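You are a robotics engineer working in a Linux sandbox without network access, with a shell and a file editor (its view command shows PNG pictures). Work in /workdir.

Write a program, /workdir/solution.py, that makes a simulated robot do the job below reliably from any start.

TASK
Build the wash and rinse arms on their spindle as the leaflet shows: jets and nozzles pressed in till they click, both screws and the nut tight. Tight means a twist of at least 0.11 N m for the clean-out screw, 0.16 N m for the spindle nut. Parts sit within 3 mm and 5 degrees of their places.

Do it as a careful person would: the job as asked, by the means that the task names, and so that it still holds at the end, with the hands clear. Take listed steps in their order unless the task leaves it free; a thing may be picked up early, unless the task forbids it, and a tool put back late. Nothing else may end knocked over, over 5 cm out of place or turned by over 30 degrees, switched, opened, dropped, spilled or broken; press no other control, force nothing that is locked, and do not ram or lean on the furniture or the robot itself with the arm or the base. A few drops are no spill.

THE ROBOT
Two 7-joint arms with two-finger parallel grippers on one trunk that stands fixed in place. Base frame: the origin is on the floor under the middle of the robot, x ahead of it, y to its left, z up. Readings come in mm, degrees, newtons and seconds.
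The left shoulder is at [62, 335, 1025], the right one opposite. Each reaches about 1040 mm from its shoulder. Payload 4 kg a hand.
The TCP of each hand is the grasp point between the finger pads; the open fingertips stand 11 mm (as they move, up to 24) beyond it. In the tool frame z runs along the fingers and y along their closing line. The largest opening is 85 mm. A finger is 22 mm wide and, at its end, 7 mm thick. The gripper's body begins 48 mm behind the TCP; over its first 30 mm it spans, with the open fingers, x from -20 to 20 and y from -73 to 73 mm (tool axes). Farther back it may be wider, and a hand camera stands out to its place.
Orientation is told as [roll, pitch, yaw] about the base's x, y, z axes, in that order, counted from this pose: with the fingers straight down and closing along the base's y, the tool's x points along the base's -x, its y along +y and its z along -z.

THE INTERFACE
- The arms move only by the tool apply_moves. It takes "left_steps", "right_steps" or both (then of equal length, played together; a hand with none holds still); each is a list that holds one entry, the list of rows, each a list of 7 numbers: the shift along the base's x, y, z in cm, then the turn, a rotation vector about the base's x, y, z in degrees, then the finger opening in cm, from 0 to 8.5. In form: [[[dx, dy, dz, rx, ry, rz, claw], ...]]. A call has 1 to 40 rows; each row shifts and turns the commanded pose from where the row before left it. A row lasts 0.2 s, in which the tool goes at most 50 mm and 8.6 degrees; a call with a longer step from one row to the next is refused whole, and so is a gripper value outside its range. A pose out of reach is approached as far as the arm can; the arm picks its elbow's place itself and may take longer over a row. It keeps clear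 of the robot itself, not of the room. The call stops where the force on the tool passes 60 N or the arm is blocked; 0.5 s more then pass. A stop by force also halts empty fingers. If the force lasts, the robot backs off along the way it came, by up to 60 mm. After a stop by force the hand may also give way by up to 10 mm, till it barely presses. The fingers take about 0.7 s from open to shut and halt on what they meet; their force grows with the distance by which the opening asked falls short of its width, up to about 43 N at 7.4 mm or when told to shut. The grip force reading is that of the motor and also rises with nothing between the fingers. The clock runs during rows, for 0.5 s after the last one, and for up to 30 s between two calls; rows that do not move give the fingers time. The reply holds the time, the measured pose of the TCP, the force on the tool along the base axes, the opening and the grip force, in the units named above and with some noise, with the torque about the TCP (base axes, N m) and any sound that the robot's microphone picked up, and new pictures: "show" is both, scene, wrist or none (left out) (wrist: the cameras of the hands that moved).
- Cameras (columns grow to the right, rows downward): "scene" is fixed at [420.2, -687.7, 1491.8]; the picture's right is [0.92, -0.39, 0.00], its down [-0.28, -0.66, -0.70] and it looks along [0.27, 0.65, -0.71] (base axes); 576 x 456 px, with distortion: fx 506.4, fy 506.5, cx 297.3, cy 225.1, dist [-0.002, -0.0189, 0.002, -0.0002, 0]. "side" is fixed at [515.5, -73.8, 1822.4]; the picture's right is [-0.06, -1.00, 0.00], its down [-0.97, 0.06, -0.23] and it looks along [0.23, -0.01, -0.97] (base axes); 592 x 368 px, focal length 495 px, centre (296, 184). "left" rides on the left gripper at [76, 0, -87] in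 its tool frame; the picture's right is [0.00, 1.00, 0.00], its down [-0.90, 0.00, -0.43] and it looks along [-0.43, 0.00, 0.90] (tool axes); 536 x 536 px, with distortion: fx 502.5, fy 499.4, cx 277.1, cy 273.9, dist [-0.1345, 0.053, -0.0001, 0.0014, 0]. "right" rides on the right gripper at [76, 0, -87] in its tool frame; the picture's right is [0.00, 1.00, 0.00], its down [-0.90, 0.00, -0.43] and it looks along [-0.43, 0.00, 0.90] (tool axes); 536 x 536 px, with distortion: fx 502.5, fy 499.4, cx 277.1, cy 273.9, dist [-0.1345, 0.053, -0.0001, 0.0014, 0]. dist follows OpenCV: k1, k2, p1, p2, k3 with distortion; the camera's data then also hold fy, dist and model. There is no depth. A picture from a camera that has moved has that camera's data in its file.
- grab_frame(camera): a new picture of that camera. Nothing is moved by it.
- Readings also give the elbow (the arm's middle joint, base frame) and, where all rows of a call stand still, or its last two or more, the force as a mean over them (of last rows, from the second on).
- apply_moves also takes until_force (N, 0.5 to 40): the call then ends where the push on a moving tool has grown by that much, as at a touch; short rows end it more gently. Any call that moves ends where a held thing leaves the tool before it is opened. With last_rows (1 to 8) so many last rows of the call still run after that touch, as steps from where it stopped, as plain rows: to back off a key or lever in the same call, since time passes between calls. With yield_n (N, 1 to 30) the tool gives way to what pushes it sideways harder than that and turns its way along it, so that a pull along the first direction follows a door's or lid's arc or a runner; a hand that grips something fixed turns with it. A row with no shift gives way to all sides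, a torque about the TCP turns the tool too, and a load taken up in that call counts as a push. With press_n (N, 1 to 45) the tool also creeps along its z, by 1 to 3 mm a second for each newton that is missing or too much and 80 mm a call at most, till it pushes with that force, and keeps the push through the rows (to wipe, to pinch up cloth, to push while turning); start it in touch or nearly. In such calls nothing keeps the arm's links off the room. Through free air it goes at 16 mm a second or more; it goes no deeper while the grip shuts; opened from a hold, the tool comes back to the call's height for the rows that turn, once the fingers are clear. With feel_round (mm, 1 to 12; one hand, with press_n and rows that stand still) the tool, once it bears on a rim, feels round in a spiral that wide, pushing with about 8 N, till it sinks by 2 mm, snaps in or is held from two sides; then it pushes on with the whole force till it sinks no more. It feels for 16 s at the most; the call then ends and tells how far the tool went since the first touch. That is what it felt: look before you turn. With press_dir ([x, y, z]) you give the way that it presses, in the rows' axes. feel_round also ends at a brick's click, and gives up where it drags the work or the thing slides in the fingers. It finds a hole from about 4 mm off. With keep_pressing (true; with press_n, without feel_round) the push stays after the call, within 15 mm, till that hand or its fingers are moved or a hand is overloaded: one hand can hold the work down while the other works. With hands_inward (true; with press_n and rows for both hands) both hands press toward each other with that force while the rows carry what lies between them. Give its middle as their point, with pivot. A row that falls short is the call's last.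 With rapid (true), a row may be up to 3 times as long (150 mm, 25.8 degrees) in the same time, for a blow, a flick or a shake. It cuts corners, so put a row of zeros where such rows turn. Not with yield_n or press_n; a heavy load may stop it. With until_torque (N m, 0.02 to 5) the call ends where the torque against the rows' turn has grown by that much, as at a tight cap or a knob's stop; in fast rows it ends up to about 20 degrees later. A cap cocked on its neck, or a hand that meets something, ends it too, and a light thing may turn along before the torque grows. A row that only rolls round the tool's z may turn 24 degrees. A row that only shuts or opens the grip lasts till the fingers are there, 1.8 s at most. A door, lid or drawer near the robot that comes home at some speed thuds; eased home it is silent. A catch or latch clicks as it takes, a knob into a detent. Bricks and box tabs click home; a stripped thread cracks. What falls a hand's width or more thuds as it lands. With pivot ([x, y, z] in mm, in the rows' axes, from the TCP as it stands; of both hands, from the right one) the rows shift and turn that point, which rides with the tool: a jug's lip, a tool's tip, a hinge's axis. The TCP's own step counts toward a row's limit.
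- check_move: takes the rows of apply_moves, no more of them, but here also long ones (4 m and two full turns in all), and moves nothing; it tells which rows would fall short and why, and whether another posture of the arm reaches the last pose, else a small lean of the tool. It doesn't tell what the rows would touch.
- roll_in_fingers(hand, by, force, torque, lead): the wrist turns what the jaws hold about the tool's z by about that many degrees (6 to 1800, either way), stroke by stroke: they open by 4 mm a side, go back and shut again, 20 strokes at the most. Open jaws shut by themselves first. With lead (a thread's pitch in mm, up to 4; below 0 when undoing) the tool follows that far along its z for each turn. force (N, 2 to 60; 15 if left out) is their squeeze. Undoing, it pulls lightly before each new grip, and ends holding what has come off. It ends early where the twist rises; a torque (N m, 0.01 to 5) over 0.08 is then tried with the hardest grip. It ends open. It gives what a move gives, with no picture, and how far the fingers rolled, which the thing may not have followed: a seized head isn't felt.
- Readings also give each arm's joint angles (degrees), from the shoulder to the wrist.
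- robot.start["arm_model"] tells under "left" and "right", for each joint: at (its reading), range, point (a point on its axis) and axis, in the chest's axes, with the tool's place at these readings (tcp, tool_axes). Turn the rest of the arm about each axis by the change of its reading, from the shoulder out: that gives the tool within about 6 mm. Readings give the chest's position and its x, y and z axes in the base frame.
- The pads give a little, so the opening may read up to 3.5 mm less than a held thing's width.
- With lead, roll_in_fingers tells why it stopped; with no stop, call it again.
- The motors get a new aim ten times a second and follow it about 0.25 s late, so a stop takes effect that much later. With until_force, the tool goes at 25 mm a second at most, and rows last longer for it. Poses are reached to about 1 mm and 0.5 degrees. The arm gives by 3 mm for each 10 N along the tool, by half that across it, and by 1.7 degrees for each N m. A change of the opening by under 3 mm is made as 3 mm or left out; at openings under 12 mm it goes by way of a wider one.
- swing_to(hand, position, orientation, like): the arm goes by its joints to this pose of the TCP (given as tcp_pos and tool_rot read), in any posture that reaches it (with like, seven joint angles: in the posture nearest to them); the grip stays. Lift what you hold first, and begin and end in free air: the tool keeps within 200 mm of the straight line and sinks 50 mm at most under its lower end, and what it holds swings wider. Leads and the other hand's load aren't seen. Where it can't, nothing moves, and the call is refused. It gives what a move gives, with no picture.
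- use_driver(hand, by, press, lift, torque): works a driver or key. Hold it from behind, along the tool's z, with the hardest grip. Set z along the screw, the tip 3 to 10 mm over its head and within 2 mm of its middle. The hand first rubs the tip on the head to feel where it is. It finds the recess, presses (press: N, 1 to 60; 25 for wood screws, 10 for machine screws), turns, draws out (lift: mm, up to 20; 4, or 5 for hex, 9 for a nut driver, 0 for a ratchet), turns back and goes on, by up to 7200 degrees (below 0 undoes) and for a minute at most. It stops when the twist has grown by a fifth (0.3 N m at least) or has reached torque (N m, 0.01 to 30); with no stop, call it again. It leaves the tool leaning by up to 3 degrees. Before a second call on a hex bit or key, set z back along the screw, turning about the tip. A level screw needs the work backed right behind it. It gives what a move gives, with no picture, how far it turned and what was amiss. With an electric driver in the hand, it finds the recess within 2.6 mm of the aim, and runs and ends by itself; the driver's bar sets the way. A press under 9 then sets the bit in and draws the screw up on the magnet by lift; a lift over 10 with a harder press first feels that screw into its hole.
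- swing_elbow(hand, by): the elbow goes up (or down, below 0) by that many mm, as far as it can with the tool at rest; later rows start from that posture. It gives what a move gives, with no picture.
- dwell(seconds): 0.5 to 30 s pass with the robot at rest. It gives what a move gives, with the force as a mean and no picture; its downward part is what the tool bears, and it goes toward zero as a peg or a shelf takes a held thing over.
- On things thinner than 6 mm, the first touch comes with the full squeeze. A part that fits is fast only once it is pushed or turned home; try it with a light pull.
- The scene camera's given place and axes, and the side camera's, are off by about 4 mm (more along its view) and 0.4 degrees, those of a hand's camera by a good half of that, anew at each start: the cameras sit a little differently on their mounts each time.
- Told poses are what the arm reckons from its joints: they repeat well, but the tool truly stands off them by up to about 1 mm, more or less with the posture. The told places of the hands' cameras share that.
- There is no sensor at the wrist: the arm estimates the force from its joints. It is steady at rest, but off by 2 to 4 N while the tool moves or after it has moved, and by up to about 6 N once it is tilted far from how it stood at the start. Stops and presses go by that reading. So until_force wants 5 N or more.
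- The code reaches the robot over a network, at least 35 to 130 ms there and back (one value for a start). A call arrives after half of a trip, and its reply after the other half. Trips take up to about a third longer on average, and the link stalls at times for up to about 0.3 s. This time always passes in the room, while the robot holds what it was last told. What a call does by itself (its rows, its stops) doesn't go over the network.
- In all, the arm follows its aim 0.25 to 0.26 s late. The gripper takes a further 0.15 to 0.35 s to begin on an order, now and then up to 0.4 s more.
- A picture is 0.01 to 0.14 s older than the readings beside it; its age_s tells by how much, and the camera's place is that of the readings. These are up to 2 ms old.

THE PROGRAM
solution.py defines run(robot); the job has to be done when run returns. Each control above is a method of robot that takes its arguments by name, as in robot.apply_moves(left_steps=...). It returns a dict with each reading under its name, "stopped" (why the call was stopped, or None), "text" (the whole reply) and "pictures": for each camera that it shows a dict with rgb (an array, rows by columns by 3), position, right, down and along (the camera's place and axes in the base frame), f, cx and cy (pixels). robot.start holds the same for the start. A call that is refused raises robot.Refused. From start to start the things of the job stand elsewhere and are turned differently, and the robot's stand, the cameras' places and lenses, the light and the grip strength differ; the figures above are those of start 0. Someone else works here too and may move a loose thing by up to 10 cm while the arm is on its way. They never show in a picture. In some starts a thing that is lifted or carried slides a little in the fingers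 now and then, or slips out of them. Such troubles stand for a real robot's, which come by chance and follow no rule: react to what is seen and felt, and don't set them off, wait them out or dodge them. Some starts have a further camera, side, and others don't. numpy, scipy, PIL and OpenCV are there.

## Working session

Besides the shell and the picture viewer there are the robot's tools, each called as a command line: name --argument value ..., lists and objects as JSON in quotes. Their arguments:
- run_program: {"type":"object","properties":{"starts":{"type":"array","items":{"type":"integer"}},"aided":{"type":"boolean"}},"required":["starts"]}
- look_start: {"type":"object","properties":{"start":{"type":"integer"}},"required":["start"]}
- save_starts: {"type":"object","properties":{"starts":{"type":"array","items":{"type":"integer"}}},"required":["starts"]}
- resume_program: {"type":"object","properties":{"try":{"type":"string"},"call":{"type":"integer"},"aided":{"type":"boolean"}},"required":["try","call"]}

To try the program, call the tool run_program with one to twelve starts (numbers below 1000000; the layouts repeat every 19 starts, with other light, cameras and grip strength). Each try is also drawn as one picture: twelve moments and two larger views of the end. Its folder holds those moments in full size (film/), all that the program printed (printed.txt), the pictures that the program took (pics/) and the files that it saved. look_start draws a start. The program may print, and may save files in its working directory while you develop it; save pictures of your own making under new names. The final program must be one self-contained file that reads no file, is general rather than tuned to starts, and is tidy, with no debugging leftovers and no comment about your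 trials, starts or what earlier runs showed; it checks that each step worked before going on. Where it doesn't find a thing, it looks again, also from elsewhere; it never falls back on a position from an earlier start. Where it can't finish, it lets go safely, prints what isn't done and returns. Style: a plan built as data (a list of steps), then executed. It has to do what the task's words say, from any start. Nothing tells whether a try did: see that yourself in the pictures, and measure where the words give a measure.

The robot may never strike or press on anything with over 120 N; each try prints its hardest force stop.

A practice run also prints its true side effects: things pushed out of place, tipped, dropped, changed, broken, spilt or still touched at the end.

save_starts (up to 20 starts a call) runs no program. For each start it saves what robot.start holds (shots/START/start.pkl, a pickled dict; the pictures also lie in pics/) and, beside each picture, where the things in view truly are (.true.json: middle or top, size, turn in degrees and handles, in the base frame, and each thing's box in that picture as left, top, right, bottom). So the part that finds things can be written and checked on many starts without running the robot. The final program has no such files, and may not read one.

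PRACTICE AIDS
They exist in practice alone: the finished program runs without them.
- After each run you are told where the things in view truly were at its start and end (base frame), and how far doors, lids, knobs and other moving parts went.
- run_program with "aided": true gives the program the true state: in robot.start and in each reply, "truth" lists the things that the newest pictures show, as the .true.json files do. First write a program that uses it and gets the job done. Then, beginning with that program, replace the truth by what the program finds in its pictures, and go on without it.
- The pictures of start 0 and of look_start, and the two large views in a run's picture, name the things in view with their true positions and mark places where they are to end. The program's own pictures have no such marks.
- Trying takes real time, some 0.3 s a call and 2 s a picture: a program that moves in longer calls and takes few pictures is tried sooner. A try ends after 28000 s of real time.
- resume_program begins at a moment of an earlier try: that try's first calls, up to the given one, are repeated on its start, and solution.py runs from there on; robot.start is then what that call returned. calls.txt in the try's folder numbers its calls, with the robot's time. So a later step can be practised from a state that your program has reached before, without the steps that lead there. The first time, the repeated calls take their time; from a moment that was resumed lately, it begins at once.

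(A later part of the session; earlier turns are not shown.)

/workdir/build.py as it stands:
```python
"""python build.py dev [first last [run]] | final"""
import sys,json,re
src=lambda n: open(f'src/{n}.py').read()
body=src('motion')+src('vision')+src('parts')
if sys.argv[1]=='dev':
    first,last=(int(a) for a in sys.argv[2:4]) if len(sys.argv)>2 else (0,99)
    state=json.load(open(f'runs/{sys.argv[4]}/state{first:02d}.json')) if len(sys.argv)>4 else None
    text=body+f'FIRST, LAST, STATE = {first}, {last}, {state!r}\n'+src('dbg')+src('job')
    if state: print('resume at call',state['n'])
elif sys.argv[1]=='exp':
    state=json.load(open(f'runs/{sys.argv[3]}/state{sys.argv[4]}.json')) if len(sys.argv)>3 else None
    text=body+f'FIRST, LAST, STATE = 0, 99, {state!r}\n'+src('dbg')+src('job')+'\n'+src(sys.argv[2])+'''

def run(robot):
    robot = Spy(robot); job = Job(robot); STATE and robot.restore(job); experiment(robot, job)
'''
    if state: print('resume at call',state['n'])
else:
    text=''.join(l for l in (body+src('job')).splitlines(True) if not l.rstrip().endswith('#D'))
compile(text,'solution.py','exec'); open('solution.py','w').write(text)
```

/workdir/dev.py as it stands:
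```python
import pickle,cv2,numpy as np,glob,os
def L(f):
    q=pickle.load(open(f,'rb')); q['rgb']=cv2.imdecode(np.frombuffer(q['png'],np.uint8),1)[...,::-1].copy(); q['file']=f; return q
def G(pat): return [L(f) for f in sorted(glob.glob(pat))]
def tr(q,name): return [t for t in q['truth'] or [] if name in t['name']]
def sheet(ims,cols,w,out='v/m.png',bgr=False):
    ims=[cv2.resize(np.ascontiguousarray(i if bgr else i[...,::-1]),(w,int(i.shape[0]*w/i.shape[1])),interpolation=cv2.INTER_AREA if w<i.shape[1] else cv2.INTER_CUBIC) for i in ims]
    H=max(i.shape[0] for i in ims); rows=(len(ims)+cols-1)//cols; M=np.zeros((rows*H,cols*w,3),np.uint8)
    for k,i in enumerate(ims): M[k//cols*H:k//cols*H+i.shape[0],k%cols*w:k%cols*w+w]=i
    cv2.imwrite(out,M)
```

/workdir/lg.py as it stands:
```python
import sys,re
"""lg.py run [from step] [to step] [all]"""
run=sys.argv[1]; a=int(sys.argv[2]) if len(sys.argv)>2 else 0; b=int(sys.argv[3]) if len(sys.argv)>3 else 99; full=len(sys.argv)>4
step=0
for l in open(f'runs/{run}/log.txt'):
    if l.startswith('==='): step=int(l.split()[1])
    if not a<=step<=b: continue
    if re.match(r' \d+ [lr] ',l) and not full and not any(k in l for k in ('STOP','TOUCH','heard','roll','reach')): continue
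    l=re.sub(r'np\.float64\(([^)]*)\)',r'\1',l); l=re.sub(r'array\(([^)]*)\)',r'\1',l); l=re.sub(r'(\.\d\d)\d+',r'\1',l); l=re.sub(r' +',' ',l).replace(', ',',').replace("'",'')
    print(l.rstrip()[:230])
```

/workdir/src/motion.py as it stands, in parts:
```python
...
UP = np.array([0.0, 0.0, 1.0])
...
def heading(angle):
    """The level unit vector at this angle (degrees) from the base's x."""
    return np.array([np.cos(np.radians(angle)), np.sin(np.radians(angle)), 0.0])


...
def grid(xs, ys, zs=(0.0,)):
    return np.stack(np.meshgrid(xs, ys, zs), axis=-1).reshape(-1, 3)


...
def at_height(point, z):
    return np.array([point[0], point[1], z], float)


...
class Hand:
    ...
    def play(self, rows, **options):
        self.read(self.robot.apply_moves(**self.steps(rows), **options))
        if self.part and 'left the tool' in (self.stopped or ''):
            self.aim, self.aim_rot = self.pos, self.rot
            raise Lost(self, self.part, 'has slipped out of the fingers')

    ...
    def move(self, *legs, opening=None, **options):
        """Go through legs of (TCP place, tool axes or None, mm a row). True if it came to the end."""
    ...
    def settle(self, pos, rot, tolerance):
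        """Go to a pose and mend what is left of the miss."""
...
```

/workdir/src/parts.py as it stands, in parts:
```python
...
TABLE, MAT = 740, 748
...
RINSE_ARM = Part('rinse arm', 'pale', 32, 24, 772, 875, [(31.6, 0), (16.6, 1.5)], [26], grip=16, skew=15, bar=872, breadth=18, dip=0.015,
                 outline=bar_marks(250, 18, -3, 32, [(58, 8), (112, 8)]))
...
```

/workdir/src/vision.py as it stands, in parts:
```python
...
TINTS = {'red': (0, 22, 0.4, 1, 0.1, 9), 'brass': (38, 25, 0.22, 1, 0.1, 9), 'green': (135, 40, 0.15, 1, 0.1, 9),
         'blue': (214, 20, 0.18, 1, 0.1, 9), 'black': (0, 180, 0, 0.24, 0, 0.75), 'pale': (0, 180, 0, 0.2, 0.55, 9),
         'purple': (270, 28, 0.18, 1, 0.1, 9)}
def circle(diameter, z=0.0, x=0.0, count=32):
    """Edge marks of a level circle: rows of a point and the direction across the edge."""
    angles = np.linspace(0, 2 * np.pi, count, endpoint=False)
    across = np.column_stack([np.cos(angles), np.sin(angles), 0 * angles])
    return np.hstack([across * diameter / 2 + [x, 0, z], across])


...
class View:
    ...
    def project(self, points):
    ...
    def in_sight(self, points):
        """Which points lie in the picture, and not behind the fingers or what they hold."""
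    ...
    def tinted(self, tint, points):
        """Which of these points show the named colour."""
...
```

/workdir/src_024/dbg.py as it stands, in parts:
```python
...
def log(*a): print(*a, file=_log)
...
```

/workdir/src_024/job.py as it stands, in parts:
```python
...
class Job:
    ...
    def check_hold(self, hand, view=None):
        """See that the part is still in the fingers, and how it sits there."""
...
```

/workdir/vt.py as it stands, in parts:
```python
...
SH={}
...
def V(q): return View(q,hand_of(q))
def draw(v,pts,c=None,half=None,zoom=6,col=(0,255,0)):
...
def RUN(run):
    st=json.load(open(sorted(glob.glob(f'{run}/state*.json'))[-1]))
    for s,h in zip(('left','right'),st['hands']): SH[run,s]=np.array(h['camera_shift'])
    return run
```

```bash
cd /workdir && python lg.py 024_start102 33 34 all | grep -v "TRUE \(wash\|spin\)" | cut -c1-200 | sed -n 28,75p; grep -h "^entered\|^hole\|^miss" runs/024_start10[0-4]/log.txt | grep -A2 "875. " | grep -v "^--" | sed 's/  */ /g' | paste - - - | cut -c1-220
```

```text
 474 r 1 [600.2,-345.0,1029.4] [0.1,35.1,-180.0] F[-0.5,-3.5,-0.5] Tz0.22 w85.1 t873.0/1479
find rinse nozzle [([662.7,-361.9],0,0.57),([662.6,-312.1],0,0.55)]
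 476 r 7 [664.4,-361.8,823.5] [-0.2,20.0,-180.0] F[0.4,-2.1,0.3] Tz0.13 w24.5 t875.5/1487
near [ 661.14 -362.42 768. ] 0.0 0.48 1.0
 TRUE rinse nozzle [672.0,30.0,870.0] 103.0 2 [860.0,880.0]
 478 r 2 [661.9,-362.2,798.6] [-0.2,20.0,179.9] F[-2.6,-1.1,-0.9] Tz0.03 w24.5 t876.7/1490
 479 r 4 {until_force: 9} [661.9,-362.5,784.2] [-0.2,19.9,-180.0] F[-2.0,-0.9,0.6] Tz0.0 w24.5 t878.1/1494
 480 r 1 [661.9,-362.2,785.2] [0.3,19.7,-179.8] F[-1.6,-0.3,-0.8] Tz-0.12 w14.0 t879.3/1498
 481 r 6 [661.0,-363.0,830.5] [-0.2,19.9,179.9] F[-1.2,-2.4,0.1] Tz-0.12 w14.0 t881.1/1503
held rinse nozzle shift [0.24 0.06 0. ] 0.49 [ 660.5 -362.9 813.3]
 TRUE rinse nozzle [672.0,30.0,870.0] 103.0 2 [860.0,880.0]
 483 r 13 [712.0,-131.8,938.5] [0.1,20.1,-162.8] F[-0.2,-1.5,1.7] Tz0.06 w14.0 t884.5/1515
held rinse nozzle shift [-0.74 -0.51 0. ] 0.51 [ 711.1 -132.6 921.3]
 TRUE rinse nozzle [672.0,30.0,870.0] 103.0 2 [860.0,880.0]
hole [724.9 -65.8 875. ] -242.2 0.33 [ 752.37 -117.11 872. ] [ 0.3 -0.1 0. ] 0.42
 TRUE rinse arm [724.0,-69.0,864.0] -62.0 2 [847.0,880.0]
 485 r 3 [753.2,-115.7,930.3] [0.2,20.0,-162.8] F[-2.5,-3.0,0.8] Tz0.06 w14.0 t886.0/1521
 486 r 4 [753.5,-116.2,911.9] [0.2,20.1,-162.4] F[-0.7,-1.1,0.2] Tz0.08 w14.0 t887.5/1526
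miss [ 0.19 0.09 22.7 ]
 487 r 5 [754.0,-115.9,908.8] [0.1,20.5,-162.3] F[-0.7,-2.4,6.5] Tz0.23 w14.0 t889.2/1532
entered 2.5 [ 0.8 0.5 19.6] [-0.7 -2.4 6.5]
 TRUE rinse nozzle [672.0,30.0,872.0] 103.0 1 [862.0,882.0]
 TRUE rinse arm [725.0,-69.0,863.0] -62.0 1 [849.0,877.0]
=== 34 press the rinse nozzle till it clicks call 488 t=889.2
 489 r 1 [753.4,-116.8,907.7] [0.2,20.9,-162.3] F[1.2,-2.3,10.1] Tz0.17 w14.0 t890.3/1537
 490 r 1 [753.3,-117.0,907.5] [0.0,21.1,-162.2] F[0.3,-1.1,13.4] Tz0.2 w14.0 t891.1/1540
 491 r 1 [753.2,-117.2,907.2] [0.0,21.4,-162.3] F[0.1,-0.1,17.9] Tz0.21 w14.0 t891.9/1544
 492 r 1 [753.3,-117.1,906.8] [-0.2,21.5,-162.4] F[-1.3,-0.3,21.4] Tz0.2 w14.0 t892.8/1547
 493 r 1 [749.2,-118.5,899.5] [-0.1,20.9,-162.2] F[-8.9,-0.5,17.5] Tz0.09 w13.7 t893.6/1550
 494 r 1 [749.8,-118.5,897.3] [-0.1,20.5,-162.3] F[-12.2,-3.9,20.1] Tz0.15 w13.7 t894.5/1554
 495 r 1 [750.3,-118.3,897.1] [-0.2,20.5,-162.2] F[-14.9,-4.4,25.4] Tz0.14 w13.7 t895.3/1558
 496 r 1 [750.7,-118.1,896.9] [-0.3,20.7,-162.3] F[-15.7,-5.3,30.1] Tz0.11 w13.7 t896.1/1563
pressed False [-15.7 -5.3 30.1] [-2.9 -0.7 -4.3]
 497 r 3 [750.8,-117.6,897.8] [0.2,19.9,-162.3] F[-9.1,-4.7,7.2] Tz0.11 w13.7 t897.3/1570
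 TRUE rinse nozzle [671.0,29.0,875.0] 104.0 1 [865.0,885.0]
 TRUE rinse arm [725.0,-69.0,863.0] -61.0 1 [849.0,876.0]
held rinse nozzle shift [-2.03 -0.04 0. ] 0.32 [ 747.9 -119.1 880.6]
 TRUE rinse nozzle [671.0,29.0,875.0] 104.0 1 [865.0,885.0]
 500 r 2 [751.0,-117.5,897.8] [0.2,19.8,-162.3] F[-10.9,-5.3,7.7] Tz0.13 w13.7 t898.6/1579
 501 r 1 [752.0,-117.3,897.8] [0.0,19.8,-162.3] F[-13.9,-6.0,11.6] Tz0.09 w13.7 t899.5/1584
 502 r 1 [753.1,-117.1,897.6] [-0.1,20.0,-162.3] F[-15.5,-5.2,16.4] Tz0.02 w13.7 t900.3/1589
 503 r 1 [753.1,-117.1,897.5] [-0.1,20.5,-162.3] F[-11.9,-3.8,19.5] Tz0.07 w13.7 t901.1/1595
 504 r 1 [753.2,-117.2,897.3] [-0.2,20.8,-162.3] F[-12.7,-3.7,24.9] Tz0.1 w13.7 t901.9/1600
 505 r 1 [753.1,-117.1,897.0] [-0.3,21.0,-162.4] F[-12.3,-3.9,28.1] Tz0.09 w13.7 t902.7/1605
 506 r 1 [753.0,-117.2,896.7] [-0.4,21.2,-162.5] F[-12.4,-3.5,32.3] Tz0.1 w13.7 t903.6/1609
pressed False [-12.4 -3.5 32.3] [-2.4 -0.4 -4.6]
 507 r 4 [752.9,-117.0,897.6] [0.2,20.1,-162.3] F[-6.0,-4.1,7.5] Tz0.06 w13.7 t905.0/1617
 TRUE rinse nozzle [670.0,29.0,875.0] 104.0 1 [865.0,885.0]
hole [727.3 -63.1 875. ] -62.5 0.41 [ 754.08 -114.02 872. ] [-0. 0.5 0. ] 0.44	miss [ 0.18 0.08 23.1 ]	entered 0.8 [ 0.3 -0.4 17.9] [ 0.3 -2.4 4.2]
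hole [726.7 -63.3 875. ] -62.4 0.45 [ 778.82 -162.5 872. ] [0.2 0. 0. ] 0.44	miss [ 0.2 0.04 23.9 ]	entered 0.7 [ 0.5 0. 17. ] [ 1.6 -0.3 4.3]
hole [727. -62.9 875. ] -242.5 0.4 [ 753.5 -114.68 872. ] [-0.3 -0.3 0. ] 0.4	miss [ 0.04 -0.07 23.3 ]	entered 1.5 [ 0.1 -0.2 18.6] [ 0.8 -3.1 5.3]
hole [726.6 -63. 875. ] -242.5 0.45 [ 777.9 -162.51 872. ] [-0.3 -0.2 0. ] 0.4	miss [ 1.02 -0.62 22.8 ]	entered 2.2 [ 1. -0.1 18.5] [ 0.1 -2.1 6.2]
hole [706.5 -61.6 875. ] -61.7 0.35 [ 734.34 -112.73 872. ] [ 0.4 -0.1 0. ] 0.43	miss [-0.46 0.42 22.8 ]	entered 0.3 [-0.1 0. 17.4] [ 0.4 -0.6 5. ]
hole [706.3 -61.9 875. ] -61.9 0.45 [ 759.13 -160.34 872. ] [0.1 0.4 0. ] 0.39	miss [-3.200e-01 -2.000e-02 2.301e+01]	entered 0.7 [ 0.5 0.1 17. ] [0.8 0.2 5. ]
hole [706.4 -61.9 875. ] 118.5 0.35 [ 734.02 -112.52 872. ] [0. 0.3 0. ] 0.4	miss [ 0.21 -0.06 23.1 ]	entered 1.7 [ 0.4 -0.1 18.8] [ 1.4 -0.4 7.4]
hole [705.9 -61.7 875. ] 118.1 0.43 [ 759.06 -160.45 872. ] [0.3 0. 0. ] 0.4	miss [ 0.03 -0.07 22.7 ]	entered 1.6 [ 0.4 0.1 17.9] [0.6 0.7 5.8]
hole [725.1 -65.9 875. ] -62.2 0.37 [ 752.49 -117.46 872. ] [ 0.3 -0.3 0. ] 0.42	miss [-0.08 -0.14 23.3 ]	entered 0.8 [ 0.1 0.1 17.9] [-2. -2. 4.8]
hole [725.4 -66.3 875. ] -62.1 0.45 [ 778.12 -165.38 872. ] [ 0.2 -0.1 0. ] 0.42	miss [9.00e-02 2.00e-02 2.29e+01]	entered 0.9 [-0.2 0. 17.2] [-3.9 -2.1 5. ]
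hole [724.9 -65.8 875. ] -242.2 0.33 [ 752.37 -117.11 872. ] [ 0.3 -0.1 0. ] 0.42	miss [ 0.19 0.09 22.7 ]	entered 2.5 [ 0.8 0.5 19.6] [-0.7 -2.4 6.5]
hole [735.2 -54.3 875. ] -62.4 0.34 [ 762.27 -105.65 872. ] [0.2 0.1 0. ] 0.41	miss [-0.31 -0.55 23.1 ]	entered 1.2 [ 0.5 -0.4 18.3] [-3.2 -2.9 4.4]
hole [735.6 -54.7 875. ] -62.8 0.42 [ 786.72 -154.23 872. ] [-0.1 0. 0. ] 0.4	miss [ 0.76 -0.68 23. ]	entered 0.8 [ 0.7 -0.2 17.1] [-3.2 0. 4.4]
hole [735.3 -55.1 875. ] -242.8 0.33 [ 761.84 -106.2 872. ] [0. 0.5 0. ] 0.38	miss [ 0.00e+00 -2.00e-02 2.31e+01]	entered 1.8 [ 0.7 -0.2 18.9] [-3.8 -1.5 6.6]
hole [735. -54.2 875. ] -243.1 0.37 [ 785.77 -154.64 872. ] [ 0. -0.6 0. ] 0.37	miss [ 0.41 0.17 23.21]	entered 1.7 [ 1.1 0.2 18. ] [-1.6 -1.2 5.3]
hole [768.8 -75.9 875. ] -63.6 0.37 [ 794.59 -127.98 872. ] [ 0.1 -0.1 0. ] 0.41	miss [ 0.57 -0.44 22.8 ]	entered 0.4 [ 0.2 0.1 17.5] [-0.9 -0.3 6.5]
hole [768.6 -75.5 875. ] -63.4 0.45 [ 819.23 -176.1 872. ] [ 0.4 -0.4 0. ] 0.41	miss [-0.21 -0.06 23.2 ]	entered 0.5 [-0.4 0. 16.8] [-1. 0. 6.6]
hole [769. -76.2 875. ] -244.2 0.33 [ 794.39 -127.81 872. ] [0.1 0.6 0. ] 0.41	miss [-0.05 -0.26 22.8 ]	entered 2.2 [ 0.3 -0. 19.3] [-0.1 1.1 6.6]
hole [768.9 -75.9 875. ] -243.8 0.41 [ 818.57 -176.73 872. ] [ 0.3 -0.3 0. ] 0.41	miss [-1.70e-01 1.00e-02 2.32e+01]	entered -1.2 [ 0.4 0.2 15.1] [0.1 0.1 5.2]
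```

```bash
cd /workdir && ls runs/024_start102/p4[89]* runs/024_start102/p5* && cat > x.py <<'E'
from vt import *
run=RUN('runs/024_start102')
ims=[]
for f in ['p484_r_hole','p488_r_entered','p498_r_pressed','p508_r_pressed']:
    q=L(f'{run}/{f}.pkl'); v=V(q)
    pts=np.array([752.37,-117.11,872.])+circle(8.5)[:,:3]
    ims.append(draw(v,pts,c=[752.37,-117.11,878.],half=70))
run=RUN('runs/024_start104')
for f in sorted(glob.glob(run+'/p49[0-9]_r_hole.pkl')+glob.glob(run+'/p49*_r_entered.pkl')+glob.glob(run+'/p5[01]*_r_pressed.pkl'))[:4]:
    q=L(f); v=V(q); print(f)
    pts=np.array([794.39,-127.81,872.])+circle(8.5)[:,:3]
    ims.append(draw(v,pts,c=[794.39,-127.81,878.],half=70))
sheet(ims,4,400)
E
python x.py
```

```text
runs/024_start102/p482_r_held.pkl
runs/024_start102/p484_r_hole.pkl
runs/024_start102/p488_r_entered.pkl
runs/024_start102/p498_r_pressed.pkl
runs/024_start102/p499_r_held.pkl
runs/024_start102/p508_r_pressed.pkl
runs/024_start102/p509_r_held.pkl
runs/024_start102/p527_r_done.pkl
runs/024_start102/p542_r_done.pkl
runs/024_start102/p557_r_done.pkl
runs/024_start104/p492_r_hole.pkl
runs/024_start104/p497_r_entered.pkl
runs/024_start104/p509_r_pressed.pkl
```

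View /workdir/v/m.png

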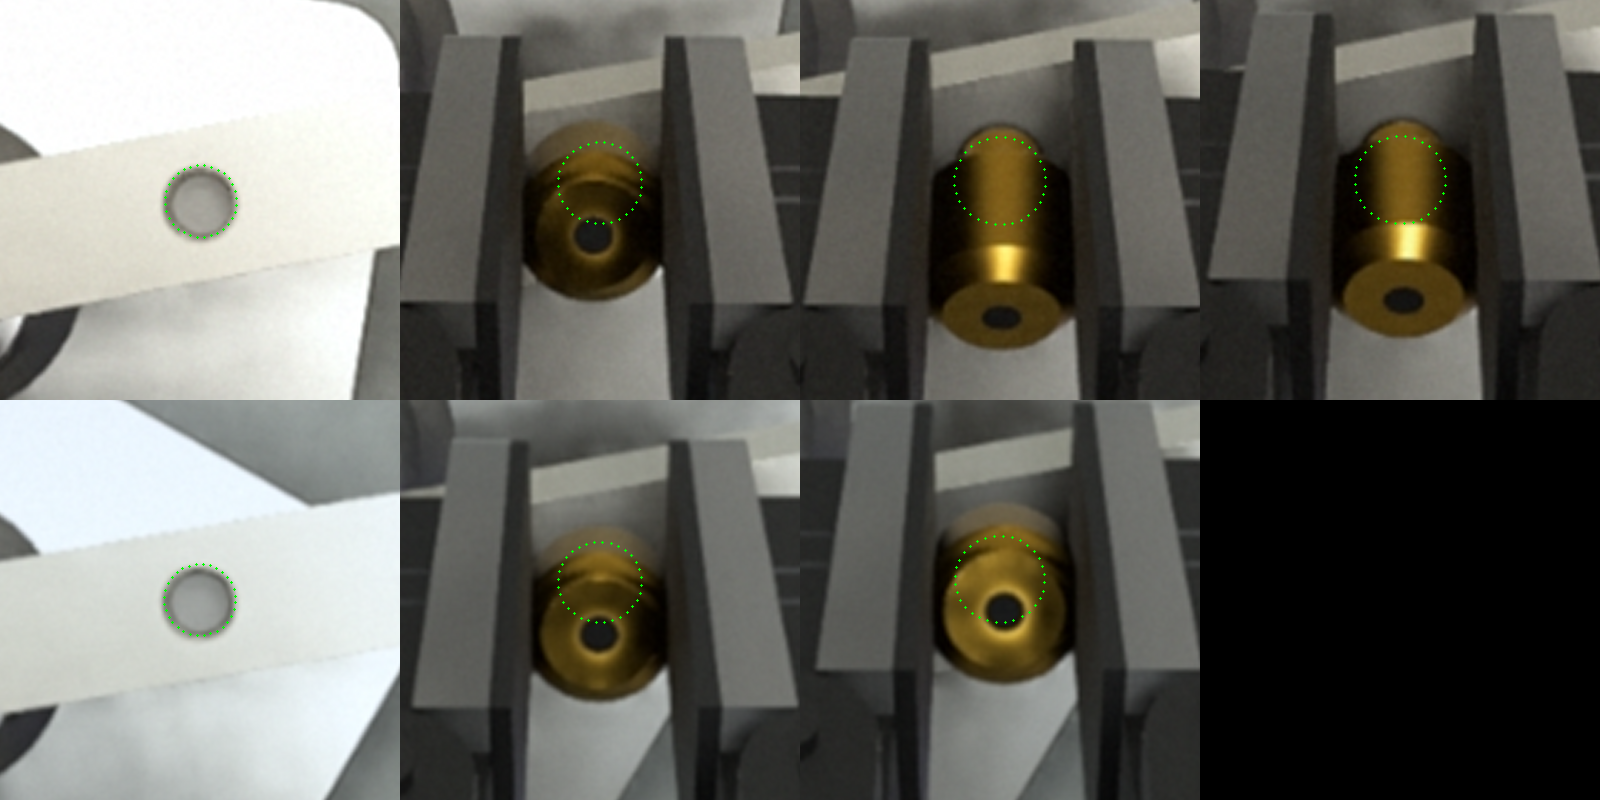

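```bash
cd /workdir && cat > src/e4.py <<'E'
def experiment(robot, job):
    hand = job.right
    base, rot = hand.aim.copy(), hand.aim_rot
    start = hand.pos.copy()
    log('start', hand.aim, hand.pos, hand.force)
    along = heading(job.angles[RINSE_ARM] + 180); across = heading(job.angles[RINSE_ARM] + 270)
    log('along', along, 'across', across)
    for a, b in [(0, 0), (10, 0), (0, 0), (1.5, 0), (-1.5, 0), (0, 1.5), (0, -1.5), (3, 0), (-3, 0), (0, 3), (0, -3), (0, 0)]:
        hand.move((hand.aim + UP * (start[2] + 5 - hand.aim[2]), None, 3))
        hand.aim = hand.pos
        hand.settle(at_height(start + along * a + across * b, start[2] + 3.5), rot, 0.3)
        p = hand.pos.copy()
        hand.move((hand.aim - UP * 9, None, 2))
        log('PROBE', a, b, 'above', (p - start).round(1), 'down', (hand.pos - start).round(1), hand.force)
E
python build.py exp e4 024_start102 34
```

```text
resume at call 488
```

resume_program --try "024_start102" --call 488 --aided true

```text
start 102: the program ran to its end; ended at 948 s after 52 calls; force stops 0; side effects: wash arms rinse is still touched; wash arms nozzle is still touched; picture: runs/026_start102/film.png
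truly, at the start (base frame, mm): spindle stand middle [724.0, -69.0, 820.0], turned -81.0 degrees; thrust washer middle [651.0, 385.0, 752.0], turned -102.0 degrees; bearing bush middle [639.0, 329.0, 765.0], turned -102.0 degrees; wash arm middle [778.0, 243.0, 764.0], turned -102.0 degrees; arm spacer middle [627.0, 276.0, 759.0], turned -102.0 degrees; rinse arm middle [705.0, 259.0, 760.0], turned -102.0 degrees; top washer middle [615.0, 223.0, 752.0], turned -102.0 degrees; clean-out screw middle [790.0, -420.0, 765.0], turned -90.0 degrees; clean-out screw middle [725.0, -420.0, 765.0], turned -90.0 degrees; wash jet middle [790.0, -265.0, 759.0], turned -90.0 degrees; wash jet middle [790.0, -315.0, 759.0], turned -90.0 degrees; wash jet middle [790.0, -365.0, 759.0], turned -90.0 degrees; wash jet middle [725.0, -265.0, 759.0], turned -90.0 degrees; wash jet middle [725.0, -315.0, 759.0], turned -90.0 degrees; wash jet middle [725.0, -365.0, 759.0], turned -90.0 degrees; rinse nozzle middle [660.0, -265.0, 758.0], turned -90.0 degrees
truly, at the end (base frame, mm): spindle stand middle [724.0, -69.0, 820.0], turned -81.0 degrees; thrust washer middle [724.0, -69.0, 790.0], turned -103.0 degrees; bearing bush middle [725.0, -69.0, 812.0], turned -94.0 degrees; wash arm middle [725.0, -69.0, 811.0], turned -153.0 degrees; arm spacer middle [724.0, -69.0, 840.0], turned -141.0 degrees; rinse arm middle [725.0, -69.0, 863.0], turned -62.0 degrees; top washer middle [615.0, 223.0, 752.0], turned -102.0 degrees; clean-out screw middle [838.0, -12.0, 827.0], turned 115.0 degrees; clean-out screw middle [612.0, -125.0, 827.0], turned -66.0 degrees; wash jet middle [661.0, -101.0, 824.0], turned -69.0 degrees; wash jet middle [686.0, -88.0, 824.0], turned -69.0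 degrees; wash jet middle [636.0, -114.0, 824.0], turned -69.0 degrees; wash jet middle [814.0, -24.0, 824.0], turned 116.0 degrees; wash jet middle [764.0, -49.0, 824.0], turned 117.0 degrees; wash jet middle [789.0, -36.0, 824.0], turned 116.0 degrees; rinse nozzle middle [660.0, -315.0, 758.0], turned -90.0 degrees
```

```bash
cd /workdir && grep "PROBE\|start\|along" runs/026_start102/log.txt
```

```text
start [ 754.  -115.9  908.8] [ 753.9 -115.9  908.9] [-0.5 -2.1  6.2]
along [ 0.4670088  -0.88425267  0.        ] across [0.88425267 0.4670088  0.        ]
PROBE 0 0 above [0.  0.2 3.3] down [ 0.1 -0.6 -1. ] [-1.1 -2.9  7.7]
PROBE 10 0 above [ 4.4 -8.9  3.8] down [ 5.  -8.7 -0.1] [-2.3 -2.3  7.1]
PROBE 0 0 above [0.5 0.2 3.6] down [ 0.3 -0.3 -0.8] [-0.3 -4.1  7.5]
PROBE 1.5 0 above [ 0.7 -1.5  2.9] down [ 0.4 -0.5 -1.3] [-3.2  0.   6.5]
PROBE -1.5 0 above [-0.8  1.5  3.2] down [-0.6  1.9 -0.4] [-2.3 -1.9  7.4]
PROBE 0 1.5 above [1.6 1.4 3.3] down [ 1.8  1.5 -0.2] [-1.6 -2.   4.7]
PROBE 0 -1.5 above [-1.4 -0.9  2.4] down [-1.3 -0.6 -1.4] [-0.9  0.8  5.6]
PROBE 3 0 above [ 1.4 -2.9  3.2] down [ 1.8 -2.6 -0.3] [-2.6 -2.5  7. ]
PROBE -3 0 above [-1.2  2.6  3.3] down [-1.6  3.  -0.5] [-1.2 -3.5  6.1]
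PROBE 0 3 above [2.  1.4 3.1] down [ 2.9  1.4 -0.5] [-3.5 -2.9  6.9]
PROBE 0 -3 above [-2.5 -1.2  3.6] down [-3.2 -1.4 -0.8] [-2.5 -2.6  8.8]
PROBE 0 0 above [ 0.  -0.2  3.2] down [ 0.3 -0.9 -0.8] [-1.9 -2.1  6.2]
```

```bash
cd /workdir && cat > src/e5.py <<'E'
def experiment(robot, job):
    hand = job.right
    rot = hand.aim_rot
    start = hand.pos + [-0.4, -1.0, 0]
    def above(a, b):
        hand.move((hand.aim + UP * (start[2] + 5 - hand.aim[2]), None, 3))
        hand.aim = hand.pos
        job.check_hold(hand)
        hand.settle(start + [a, b, 3.5], rot, 0.3)
        return hand.pos.copy()
    for mode in ('wiggle', 'feel'):
      for a, b in [(0, 0), (1.7, 0), (-1.7, 0), (0, 1.7), (0, -1.7), (1.8, 1.8)]:
        p = above(a, b)
        if mode == 'wiggle':
            low = hand.aim - UP * 8.5
            spiral = [low + heading(a) * r for a, r in zip(np.arange(17) * 60, np.interp(np.arange(17), [0, 4, 12, 16], [0, 2.2, 2.2, 0]))]
            hand.move((low, None, 2), *[(q, None, 9) for q in spiral])
        else:
            hand.move((hand.aim - UP * 5, None, 2))
            hand.play([np.zeros(6)] * 3, press_n=9, press_dir=[0, 0, -1], feel_round=2.5)
            hand.aim, hand.aim_rot = hand.pos, hand.rot
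        log('PROBE', mode, a, b, 'above', (p - start).round(1), 'down', (hand.pos - start).round(1), hand.force)
    above(0, 0)
E
python build.py exp e5 024_start102 34
```

```text
resume at call 488
```

resume_program --try "024_start102" --call 488 --aided true

```text
start 102: the program ran to its end; ended at 1090 s after 90 calls; force stops 0; side effects: wash arms rinse is still touched; wash arms nozzle is still touched; picture: runs/027_start102/film.png
truly, at the start (base frame, mm): spindle stand middle [724.0, -69.0, 820.0], turned -81.0 degrees; thrust washer middle [651.0, 385.0, 752.0], turned -102.0 degrees; bearing bush middle [639.0, 329.0, 765.0], turned -102.0 degrees; wash arm middle [778.0, 243.0, 764.0], turned -102.0 degrees; arm spacer middle [627.0, 276.0, 759.0], turned -102.0 degrees; rinse arm middle [705.0, 259.0, 760.0], turned -102.0 degrees; top washer middle [615.0, 223.0, 752.0], turned -102.0 degrees; clean-out screw middle [790.0, -420.0, 765.0], turned -90.0 degrees; clean-out screw middle [725.0, -420.0, 765.0], turned -90.0 degrees; wash jet middle [790.0, -265.0, 759.0], turned -90.0 degrees; wash jet middle [790.0, -315.0, 759.0], turned -90.0 degrees; wash jet middle [790.0, -365.0, 759.0], turned -90.0 degrees; wash jet middle [725.0, -265.0, 759.0], turned -90.0 degrees; wash jet middle [725.0, -315.0, 759.0], turned -90.0 degrees; wash jet middle [725.0, -365.0, 759.0], turned -90.0 degrees; rinse nozzle middle [660.0, -265.0, 758.0], turned -90.0 degrees
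truly, at the end (base frame, mm): spindle stand middle [724.0, -69.0, 820.0], turned -81.0 degrees; thrust washer middle [724.0, -69.0, 790.0], turned -104.0 degrees; wash arm middle [725.0, -69.0, 811.0], turned -154.0 degrees; arm spacer middle [724.0, -69.0, 840.0], turned -145.0 degrees; rinse arm middle [724.0, -69.0, 863.0], turned -63.0 degrees; top washer middle [615.0, 223.0, 752.0], turned -102.0 degrees; clean-out screw middle [838.0, -14.0, 827.0], turned 114.0 degrees; clean-out screw middle [612.0, -124.0, 827.0], turned -67.0 degrees; wash jet middle [660.0, -100.0, 824.0], turned -70.0 degrees; wash jet middle [685.0, -88.0, 824.0], turned -69.0 degrees; wash jet middle [635.0, -112.0, 824.0], turned -70.0 degrees; wash jet middle [815.0, -25.0, 824.0], turned 116.0 degrees; wash jet middle [765.0, -50.0, 824.0], turned 116.0 degrees; wash jet middle [790.0, -37.0, 824.0], turned 116.0 degrees; rinse nozzle middle [673.0, 30.0, 872.0], turned 103.0 degrees; rinse nozzle middle [660.0, -315.0, 758.0], turned -90.0 degrees
```

```bash
cd /workdir && grep "PROBE\|^held\|feel_round" runs/027_start102/log.txt | cut -c1-330
```

```text
held rinse nozzle shift [0.4  0.46 0.  ] 0.52 [ 753.  -116.9  892.1]
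PROBE wiggle 0 0 above [0.3 0.2 3.8] down [ 0.2  0.  -1.2] [-1.2 -1.   4.2]
held rinse nozzle shift [ 0.62 -0.1   0.  ] 0.55 [ 753.4 -116.8  891.8]
PROBE wiggle 1.7 0 above [1.6 0.6 2.9] down [ 1.5  0.7 -1.1] [ 0.1 -2.4  3.6]
held rinse nozzle shift [0.16 0.18 0.  ] 0.64 [ 755.4 -116.2  891.1]
PROBE wiggle -1.7 0 above [-2.9 -0.1  3.7] down [-1.9  0.2 -0.9] [ 0.6 -2.8  4.7]
held rinse nozzle shift [-0.29 -0.39  0.  ] 0.65 [ 751.4 -116.9  891.4]
PROBE wiggle 0 1.7 above [-0.2  1.6  4.2] down [ 0.3  0.9 -1.6] [-0.1 -2.3  3.8]
held rinse nozzle shift [ 0.45 -0.21  0.  ] 0.61 [ 753.4 -114.8  894.6]
PROBE wiggle 0 -1.7 above [ 0.1 -1.5  3.1] down [ 0.5 -2.1 -0.8] [ 1.7 -2.7  6.1]
held rinse nozzle shift [-0.32  0.62  0.  ] 0.61 [ 754.  -118.8  891.5]
PROBE wiggle 1.8 1.8 above [1.7 2.2 3. ] down [ 1.7  1.1 -2. ] [-2.8 -3.6  5.5]
held rinse nozzle shift [0.54 1.68 0.  ] 0.61 [ 755.5 -113.6  893.2]
 533 r 3 {'press_n': 9, 'press_dir': [0, 0, -1], 'feel_round': 2.5} [753.4, -117.3, 904.5] [-0.2, 21.2, -162.0] F[0.5, 1.0, 5.9] Tz-0.15 w14.0 t966.6/328 the right tool went since the first touch: [-0.5, -0.9, -3.2] 
PROBE feel 0 0 above [-0.1  0.6  3.9] down [-0.2 -0.4 -4.3] [0.5 1.  5.9]
held rinse nozzle shift [-0.61 -1.9   0.  ] 0.59 [ 752.9 -117.2  888.3]
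 541 r 3 {'press_n': 9, 'press_dir': [0, 0, -1], 'feel_round': 2.5} [754.0, -117.3, 905.4] [0.0, 21.5, -163.0] F[6.9, -0.3, 7.9] Tz0.07 w14.0 t990.7/437 the right tool went since the first touch: [-1.2, -1.2, -2.3] 
PROBE feel 1.7 0 above [ 2.4 -0.1  3.9] down [ 0.4 -0.4 -3.4] [ 6.9 -0.3  7.9]
held rinse nozzle shift [0.14 0.12 0.  ] 0.61 [ 753.  -117.6  889.1]
 548 r 3 {'press_n': 9, 'press_dir': [0, 0, -1], 'feel_round': 2.5} [751.3, -118.4, 904.3] [-0.2, 21.3, -160.7] F[3.4, 3.2, 5.4] Tz-0.08 w14.0 t1013.2/545 the right tool went since the first touch: [-0.7, -1.2, -3.2] 
PROBE feel -1.7 0 above [-1.9  0.2  3.2] down [-2.3 -1.5 -4.5] [3.4 3.2 5.4]
held rinse nozzle shift [-1.11  0.26  0.  ] 0.54 [ 749.9 -118.4  887.8]
 556 r 3 {'press_n': 9, 'press_dir': [0, 0, -1], 'feel_round': 2.5} [752.3, -117.2, 904.0] [0.2, 21.5, -161.6] F[5.1, 0.5, 6.5] Tz0.06 w13.7 t1036.9/654 the right tool went since the first touch: [-1.3, -1.1, -4.0] 
PROBE feel 0 1.7 above [-0.4  0.3  1.2] down [-1.3 -0.3 -4.8] [5.1 0.5 6.5]
held rinse nozzle shift [ 0.38 -0.13  0.  ] 0.59 [ 751.5 -117.5  887.8]
 564 r 3 {'press_n': 9, 'press_dir': [0, 0, -1], 'feel_round': 2.5} [752.4, -117.9, 903.7] [0.2, 21.4, -161.1] F[2.9, 0.7, 8.7] Tz-0.01 w13.7 t1060.7/767 the right tool went since the first touch: [-1.2, -0.4, -3.4] 
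PROBE feel 0 -1.7 above [ 0.1 -1.4  3.9] down [-1.2 -1.  -5.1] [2.9 0.7 8.7]
held rinse nozzle shift [ 0.24 -0.08  0.  ] 0.59 [ 751.6 -118.1  887.4]
 572 r 3 {'press_n': 9, 'press_dir': [0, 0, -1], 'feel_round': 2.5} [753.3, -117.6, 904.3] [-0.1, 21.1, -163.2] F[-2.9, -0.3, 8.5] Tz0.17 w13.7 t1084.4/883 the right tool went since the first touch: [-1.7, -2.5, -3.7] 
PROBE feel 1.8 1.8 above [1.1 1.4 0.3] down [-0.3 -0.7 -4.5] [-2.9 -0.3  8.5]
held rinse nozzle shift [ 0.06 -0.02  0.  ] 0.58 [ 752.8 -117.9  887.8]
```

```bash
cd /workdir && cat > x.py <<'E'
from vt import *
RUN('runs/024_start102'); run='runs/027_start102'
for s in ('left','right'): SH[run,s]=SH['runs/024_start102',s]
ims=[]
for q in G(f'{run}/p*_r_held.pkl'):
    v=V(q)
    c=v.tcp+v.rot@[-4,0,18]
    ims.append(draw(v,c[None],c=c,half=75))
    print(q['file'], v.tcp, [(t['centre'],t['tilt'],t['foot_top_z']) for t in tr(q,'rinse')])
sheet(ims,5,320)
E
python x.py; python lg.py 027_start102 0 99 all | sed -n 1,16p | cut -c1-200;  python lg.py 027_start102 0 99 all | grep -A16 "^ 528" | cut -c1-200
```

```text
runs/027_start102/p490_r_held.pkl [ 753.7 -116.6  909.3] [([725.0, -69.0, 863.0], 1, [848.0, 878.0]), ([672.0, 30.0, 871.0], 1, [861.0, 882.0]), ([660.0, -315.0, 758.0], 0, [748.0, 768.0])]
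runs/027_start102/p497_r_held.pkl [ 753.4 -116.7  909. ] [([725.0, -69.0, 863.0], 2, [847.0, 880.0]), ([672.0, 30.0, 871.0], 2, [860.0, 881.0]), ([660.0, -315.0, 758.0], 0, [748.0, 768.0])]
runs/027_start102/p504_r_held.pkl [ 755.3 -116.3  908.3] [([724.0, -69.0, 863.0], 2, [848.0, 879.0]), ([672.0, 30.0, 871.0], 2, [861.0, 881.0]), ([660.0, -315.0, 758.0], 0, [748.0, 768.0])]
runs/027_start102/p511_r_held.pkl [ 751.4 -116.6  908.6] [([725.0, -69.0, 863.0], 1, [849.0, 877.0]), ([672.0, 30.0, 872.0], 1, [862.0, 883.0]), ([660.0, -315.0, 758.0], 0, [748.0, 768.0])]
runs/027_start102/p515_r_held.pkl [ 752.9 -114.4  911.8] [([724.0, -69.0, 863.0], 1, [848.0, 878.0]), ([672.0, 30.0, 872.0], 1, [861.0, 882.0]), ([660.0, -315.0, 758.0], 0, [748.0, 768.0])]
runs/027_start102/p520_r_held.pkl [ 754.  -118.9  908.7] [([725.0, -69.0, 863.0], 1, [849.0, 877.0]), ([672.0, 30.0, 873.0], 1, [862.0, 883.0]), ([660.0, -315.0, 758.0], 0, [748.0, 768.0])]
runs/027_start102/p527_r_held.pkl [ 755.5 -115.4  910.4] [([725.0, -69.0, 863.0], 1, [849.0, 877.0]), ([672.0, 30.0, 872.0], 1, [862.0, 882.0]), ([660.0, -315.0, 758.0], 0, [748.0, 768.0])]
runs/027_start102/p535_r_held.pkl [ 752.8 -117.2  905.5] [([724.0, -70.0, 863.0], 1, [849.0, 877.0]), ([673.0, 31.0, 873.0], 1, [863.0, 883.0]), ([660.0, -315.0, 758.0], 0, [748.0, 768.0])]
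runs/027_start102/p543_r_held.pkl [ 752.8 -117.7  906.3] [([724.0, -70.0, 863.0], 0, [850.0, 876.0]), ([674.0, 31.0, 873.0], 0, [863.0, 883.0]), ([660.0, -315.0, 758.0], 0, [748.0, 768.0])]
runs/027_start102/p550_r_held.pkl [ 750.9 -118.5  905. ] [([724.0, -70.0, 863.0], 1, [850.0, 876.0]), ([674.0, 31.0, 873.0], 1, [863.0, 883.0]), ([660.0, -315.0, 758.0], 0, [748.0, 768.0])]
runs/027_start102/p558_r_held.pkl [ 752.  -117.4  905. ] [([724.0, -69.0, 863.0], 1, [849.0, 877.0]), ([674.0, 31.0, 873.0], 1, [862.0, 883.0]), ([660.0, -315.0, 758.0], 0, [748.0, 768.0])]
runs/027_start102/p566_r_held.pkl [ 751.8 -118.1  904.6] [([724.0, -70.0, 863.0], 1, [850.0, 876.0]), ([674.0, 31.0, 873.0], 1, [863.0, 883.0]), ([660.0, -315.0, 758.0], 0, [748.0, 768.0])]
runs/027_start102/p574_r_held.pkl [ 753.2 -117.9  905. ] [([724.0, -70.0, 863.0], 0, [850.0, 876.0]), ([673.0, 30.0, 874.0], 0, [864.0, 884.0]), ([660.0, -315.0, 758.0], 0, [748.0, 768.0])]
 489 r 2 [753.7,-116.6,909.3] [0.2,20.2,-162.4] F[0.7,-1.9,2.9] Tz0.21 w14.0 t890.4/4
held rinse nozzle shift [0.4 0.46 0. ] 0.52 [ 753. -116.9 892.1]
 TRUE rinse nozzle [672.0,30.0,871.0] 103.0 1 [861.0,882.0]
 491 r 1 [753.1,-116.8,911.5] [-0.3,20.5,-162.5] F[-0.6,-1.4,0.1] Tz0.1 w14.0 t891.6/9
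 492 r 1 [753.0,-116.6,912.0] [-0.3,20.5,-162.5] F[0.0,-1.5,0.2] Tz0.11 w14.0 t892.4/12
 493 r 1 [753.5,-116.6,912.4] [0.1,20.1,-162.3] F[-0.1,-0.8,1.4] Tz0.1 w14.0 t893.2/14
 494 r 1 [753.9,-116.7,912.6] [0.2,20.2,-162.3] F[-0.4,-1.2,1.7] Tz0.1 w14.0 t894.0/17
 495 r 22 [753.8,-116.9,907.6] [0.1,20.7,-162.4] F[-1.2,-1.0,4.2] Tz-0.01 w14.0 t899.1/36
PROBE wiggle 0 0 above [0.3 0.2 3.8] down [ 0.2 0. -1.2] [-1.2 -1. 4.2]
 496 r 3 [753.4,-116.7,909.0] [0.1,20.4,-162.3] F[-0.8,-1.3,-2.2] Tz0.01 w14.0 t900.5/41
held rinse nozzle shift [ 0.62 -0.1 0. ] 0.55 [ 753.4 -116.8 891.8]
 TRUE rinse nozzle [672.0,30.0,871.0] 103.0 2 [860.0,881.0]
 498 r 1 [755.7,-117.8,913.7] [0.1,20.5,-162.4] F[-1.2,-1.5,0.5] Tz0.18 w14.0 t901.5/45
 499 r 1 [756.1,-116.4,912.2] [0.1,20.5,-162.4] F[-2.4,-2.3,0.0] Tz0.06 w14.0 t902.3/48
 500 r 1 [755.5,-117.6,913.5] [0.1,20.5,-162.3] F[-2.1,-1.4,-0.5] Tz0.06 w14.0 t903.1/50
 501 r 1 [755.2,-116.3,911.7] [0.1,20.5,-162.4] F[-1.8,-2.8,-1.0] Tz0.08 w14.0 t903.9/53
 528 r 1 [753.2,-116.3,912.3] [0.1,20.5,-162.3] F[0.0,-1.9,0.4] Tz0.03 w14.0 t945.7/221
 529 r 1 [753.4,-116.4,912.8] [0.1,20.5,-162.3] F[-0.2,-2.0,0.7] Tz0.04 w14.0 t946.5/224
 530 r 1 [753.8,-118.0,911.7] [0.1,20.5,-162.4] F[-0.5,-2.2,0.3] Tz0.09 w14.0 t947.4/226
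 531 r 1 [753.5,-116.3,912.7] [0.1,20.5,-162.3] F[-1.6,-2.7,0.5] Tz0.04 w14.0 t948.2/229
 532 r 3 [753.6,-116.3,908.6] [0.1,20.6,-162.3] F[-0.4,-1.6,4.2] Tz0.0 w14.0 t949.4/233
 533 r 3 {press_n: 9,press_dir: [0,0,-1],feel_round: 2.5} [753.4,-117.3,904.5] [-0.2,21.2,-162.0] F[0.5,1.0,5.9] Tz-0.15 w14.0 t966.6/328 the right tool went since the first touch: [-0.5,-0.9,-3.2]
PROBE feel 0 0 above [-0.1 0.6 3.9] down [-0.2 -0.4 -4.3] [0.5 1. 5.9]
 534 r 4 [752.8,-117.2,905.5] [-0.2,21.1,-162.1] F[3.2,2.6,-2.5] Tz-0.11 w14.0 t968.0/334
held rinse nozzle shift [-0.61 -1.9 0. ] 0.59 [ 752.9 -117.2 888.3]
 TRUE rinse nozzle [673.0,31.0,873.0] 102.0 1 [863.0,883.0]
 536 r 2 [752.7,-117.2,907.5] [-0.1,20.0,-162.1] F[0.4,1.8,-6.4] Tz-0.04 w14.0 t969.2/339
 537 r 1 [755.8,-119.2,918.6] [0.6,20.5,-162.4] F[-1.4,-2.2,-0.4] Tz0.07 w14.0 t970.3/343
 538 r 2 [755.9,-116.6,912.7] [0.2,20.3,-162.6] F[-1.0,-2.1,0.6] Tz-0.15 w14.0 t971.4/347
 539 r 1 [756.0,-117.0,912.7] [0.2,20.3,-162.1] F[-1.5,-1.8,0.5] Tz-0.23 w14.0 t972.2/350
 540 r 3 [755.3,-117.1,908.9] [0.2,20.3,-162.1] F[-2.6,-2.1,3.6] Tz-0.02 w14.0 t973.5/355
 541 r 3 {press_n: 9,press_dir: [0,0,-1],feel_round: 2.5} [754.0,-117.3,905.4] [0.0,21.5,-163.0] F[6.9,-0.3,7.9] Tz0.07 w14.0 t990.7/437 the right tool went since the first touch: [-1.2,-1.2,-2.3]
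PROBE feel 1.7 0 above [ 2.4 -0.1 3.9] down [ 0.4 -0.4 -3.4] [ 6.9 -0.3 7.9]
```

View /workdir/v/m.png

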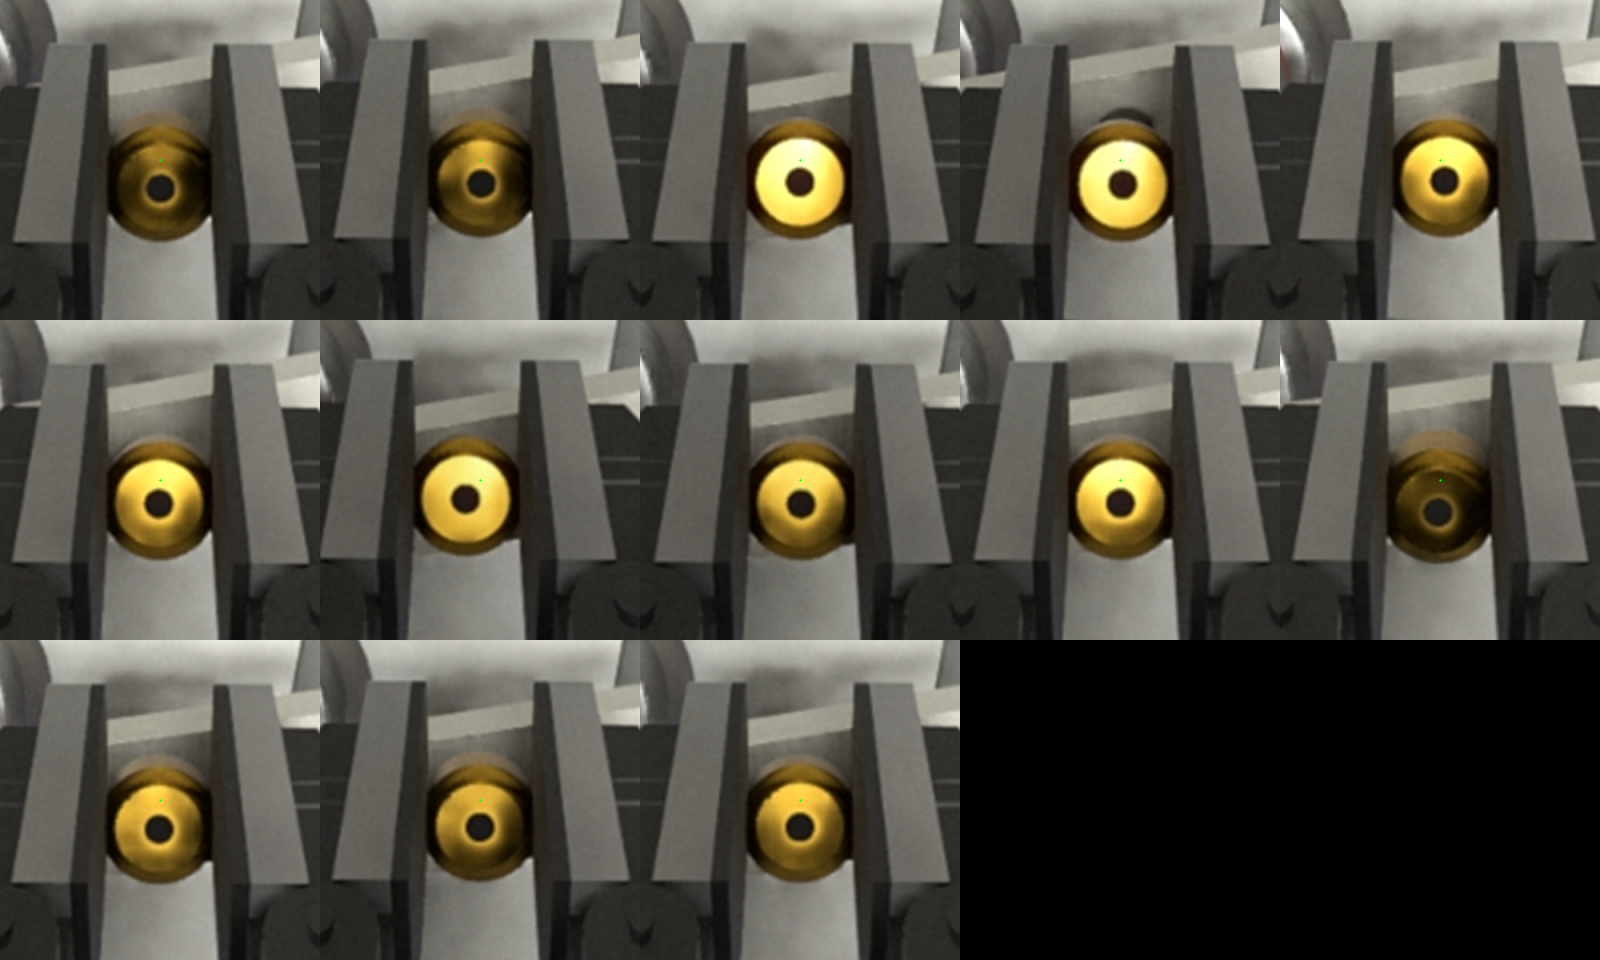

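```bash
cd /workdir && cat > x.py <<'E'
from vt import *
TINTS['bare']=(0,180,0,0.13,0.7,1.25)
ims=[]
disc=np.vstack([circle(size,count=16)[:,:3] for size in (20,50,80)])
for n in range(100,108):
  run=RUN(f'runs/024_start{n}')
  for s in 'rl':
    q=L(sorted(glob.glob(f'{run}/p*_{s}_survey.pkl'))[0]); v=V(q)
    sy=335 if s=='l' else -335
    places=grid(np.arange(490,800,10),sy+np.arange(-200,201,10),[TABLE])
    pts=places[:,None]+disc
    fine=(v.in_sight(pts)&v.tinted('bare',pts)).all(axis=1)
    im=v.rgb.astype(np.uint8).copy()
    u,r=v.project(places)
    for a,b,f,p in zip(u,r,fine,places):
        if f: cv2.circle(im,(int(a),int(b)),3,(0,255,0) if p[0]>=570 else (255,0,0),-1)
    ims.append(im)
sheet(ims,4,400)
E
python x.py; grep -h "^SCREW" runs/0*/log.txt | cut -c1-60 | awk '{print $2}' | tr '\n' ' '
```

```text
1054.0 1053.0 1053.0 1054.0 1054.0 1053.0 1040.0 1041.0 1043.0 1087.0 1054.0 1054.0 1053.0 1053.0 1054.0 
```

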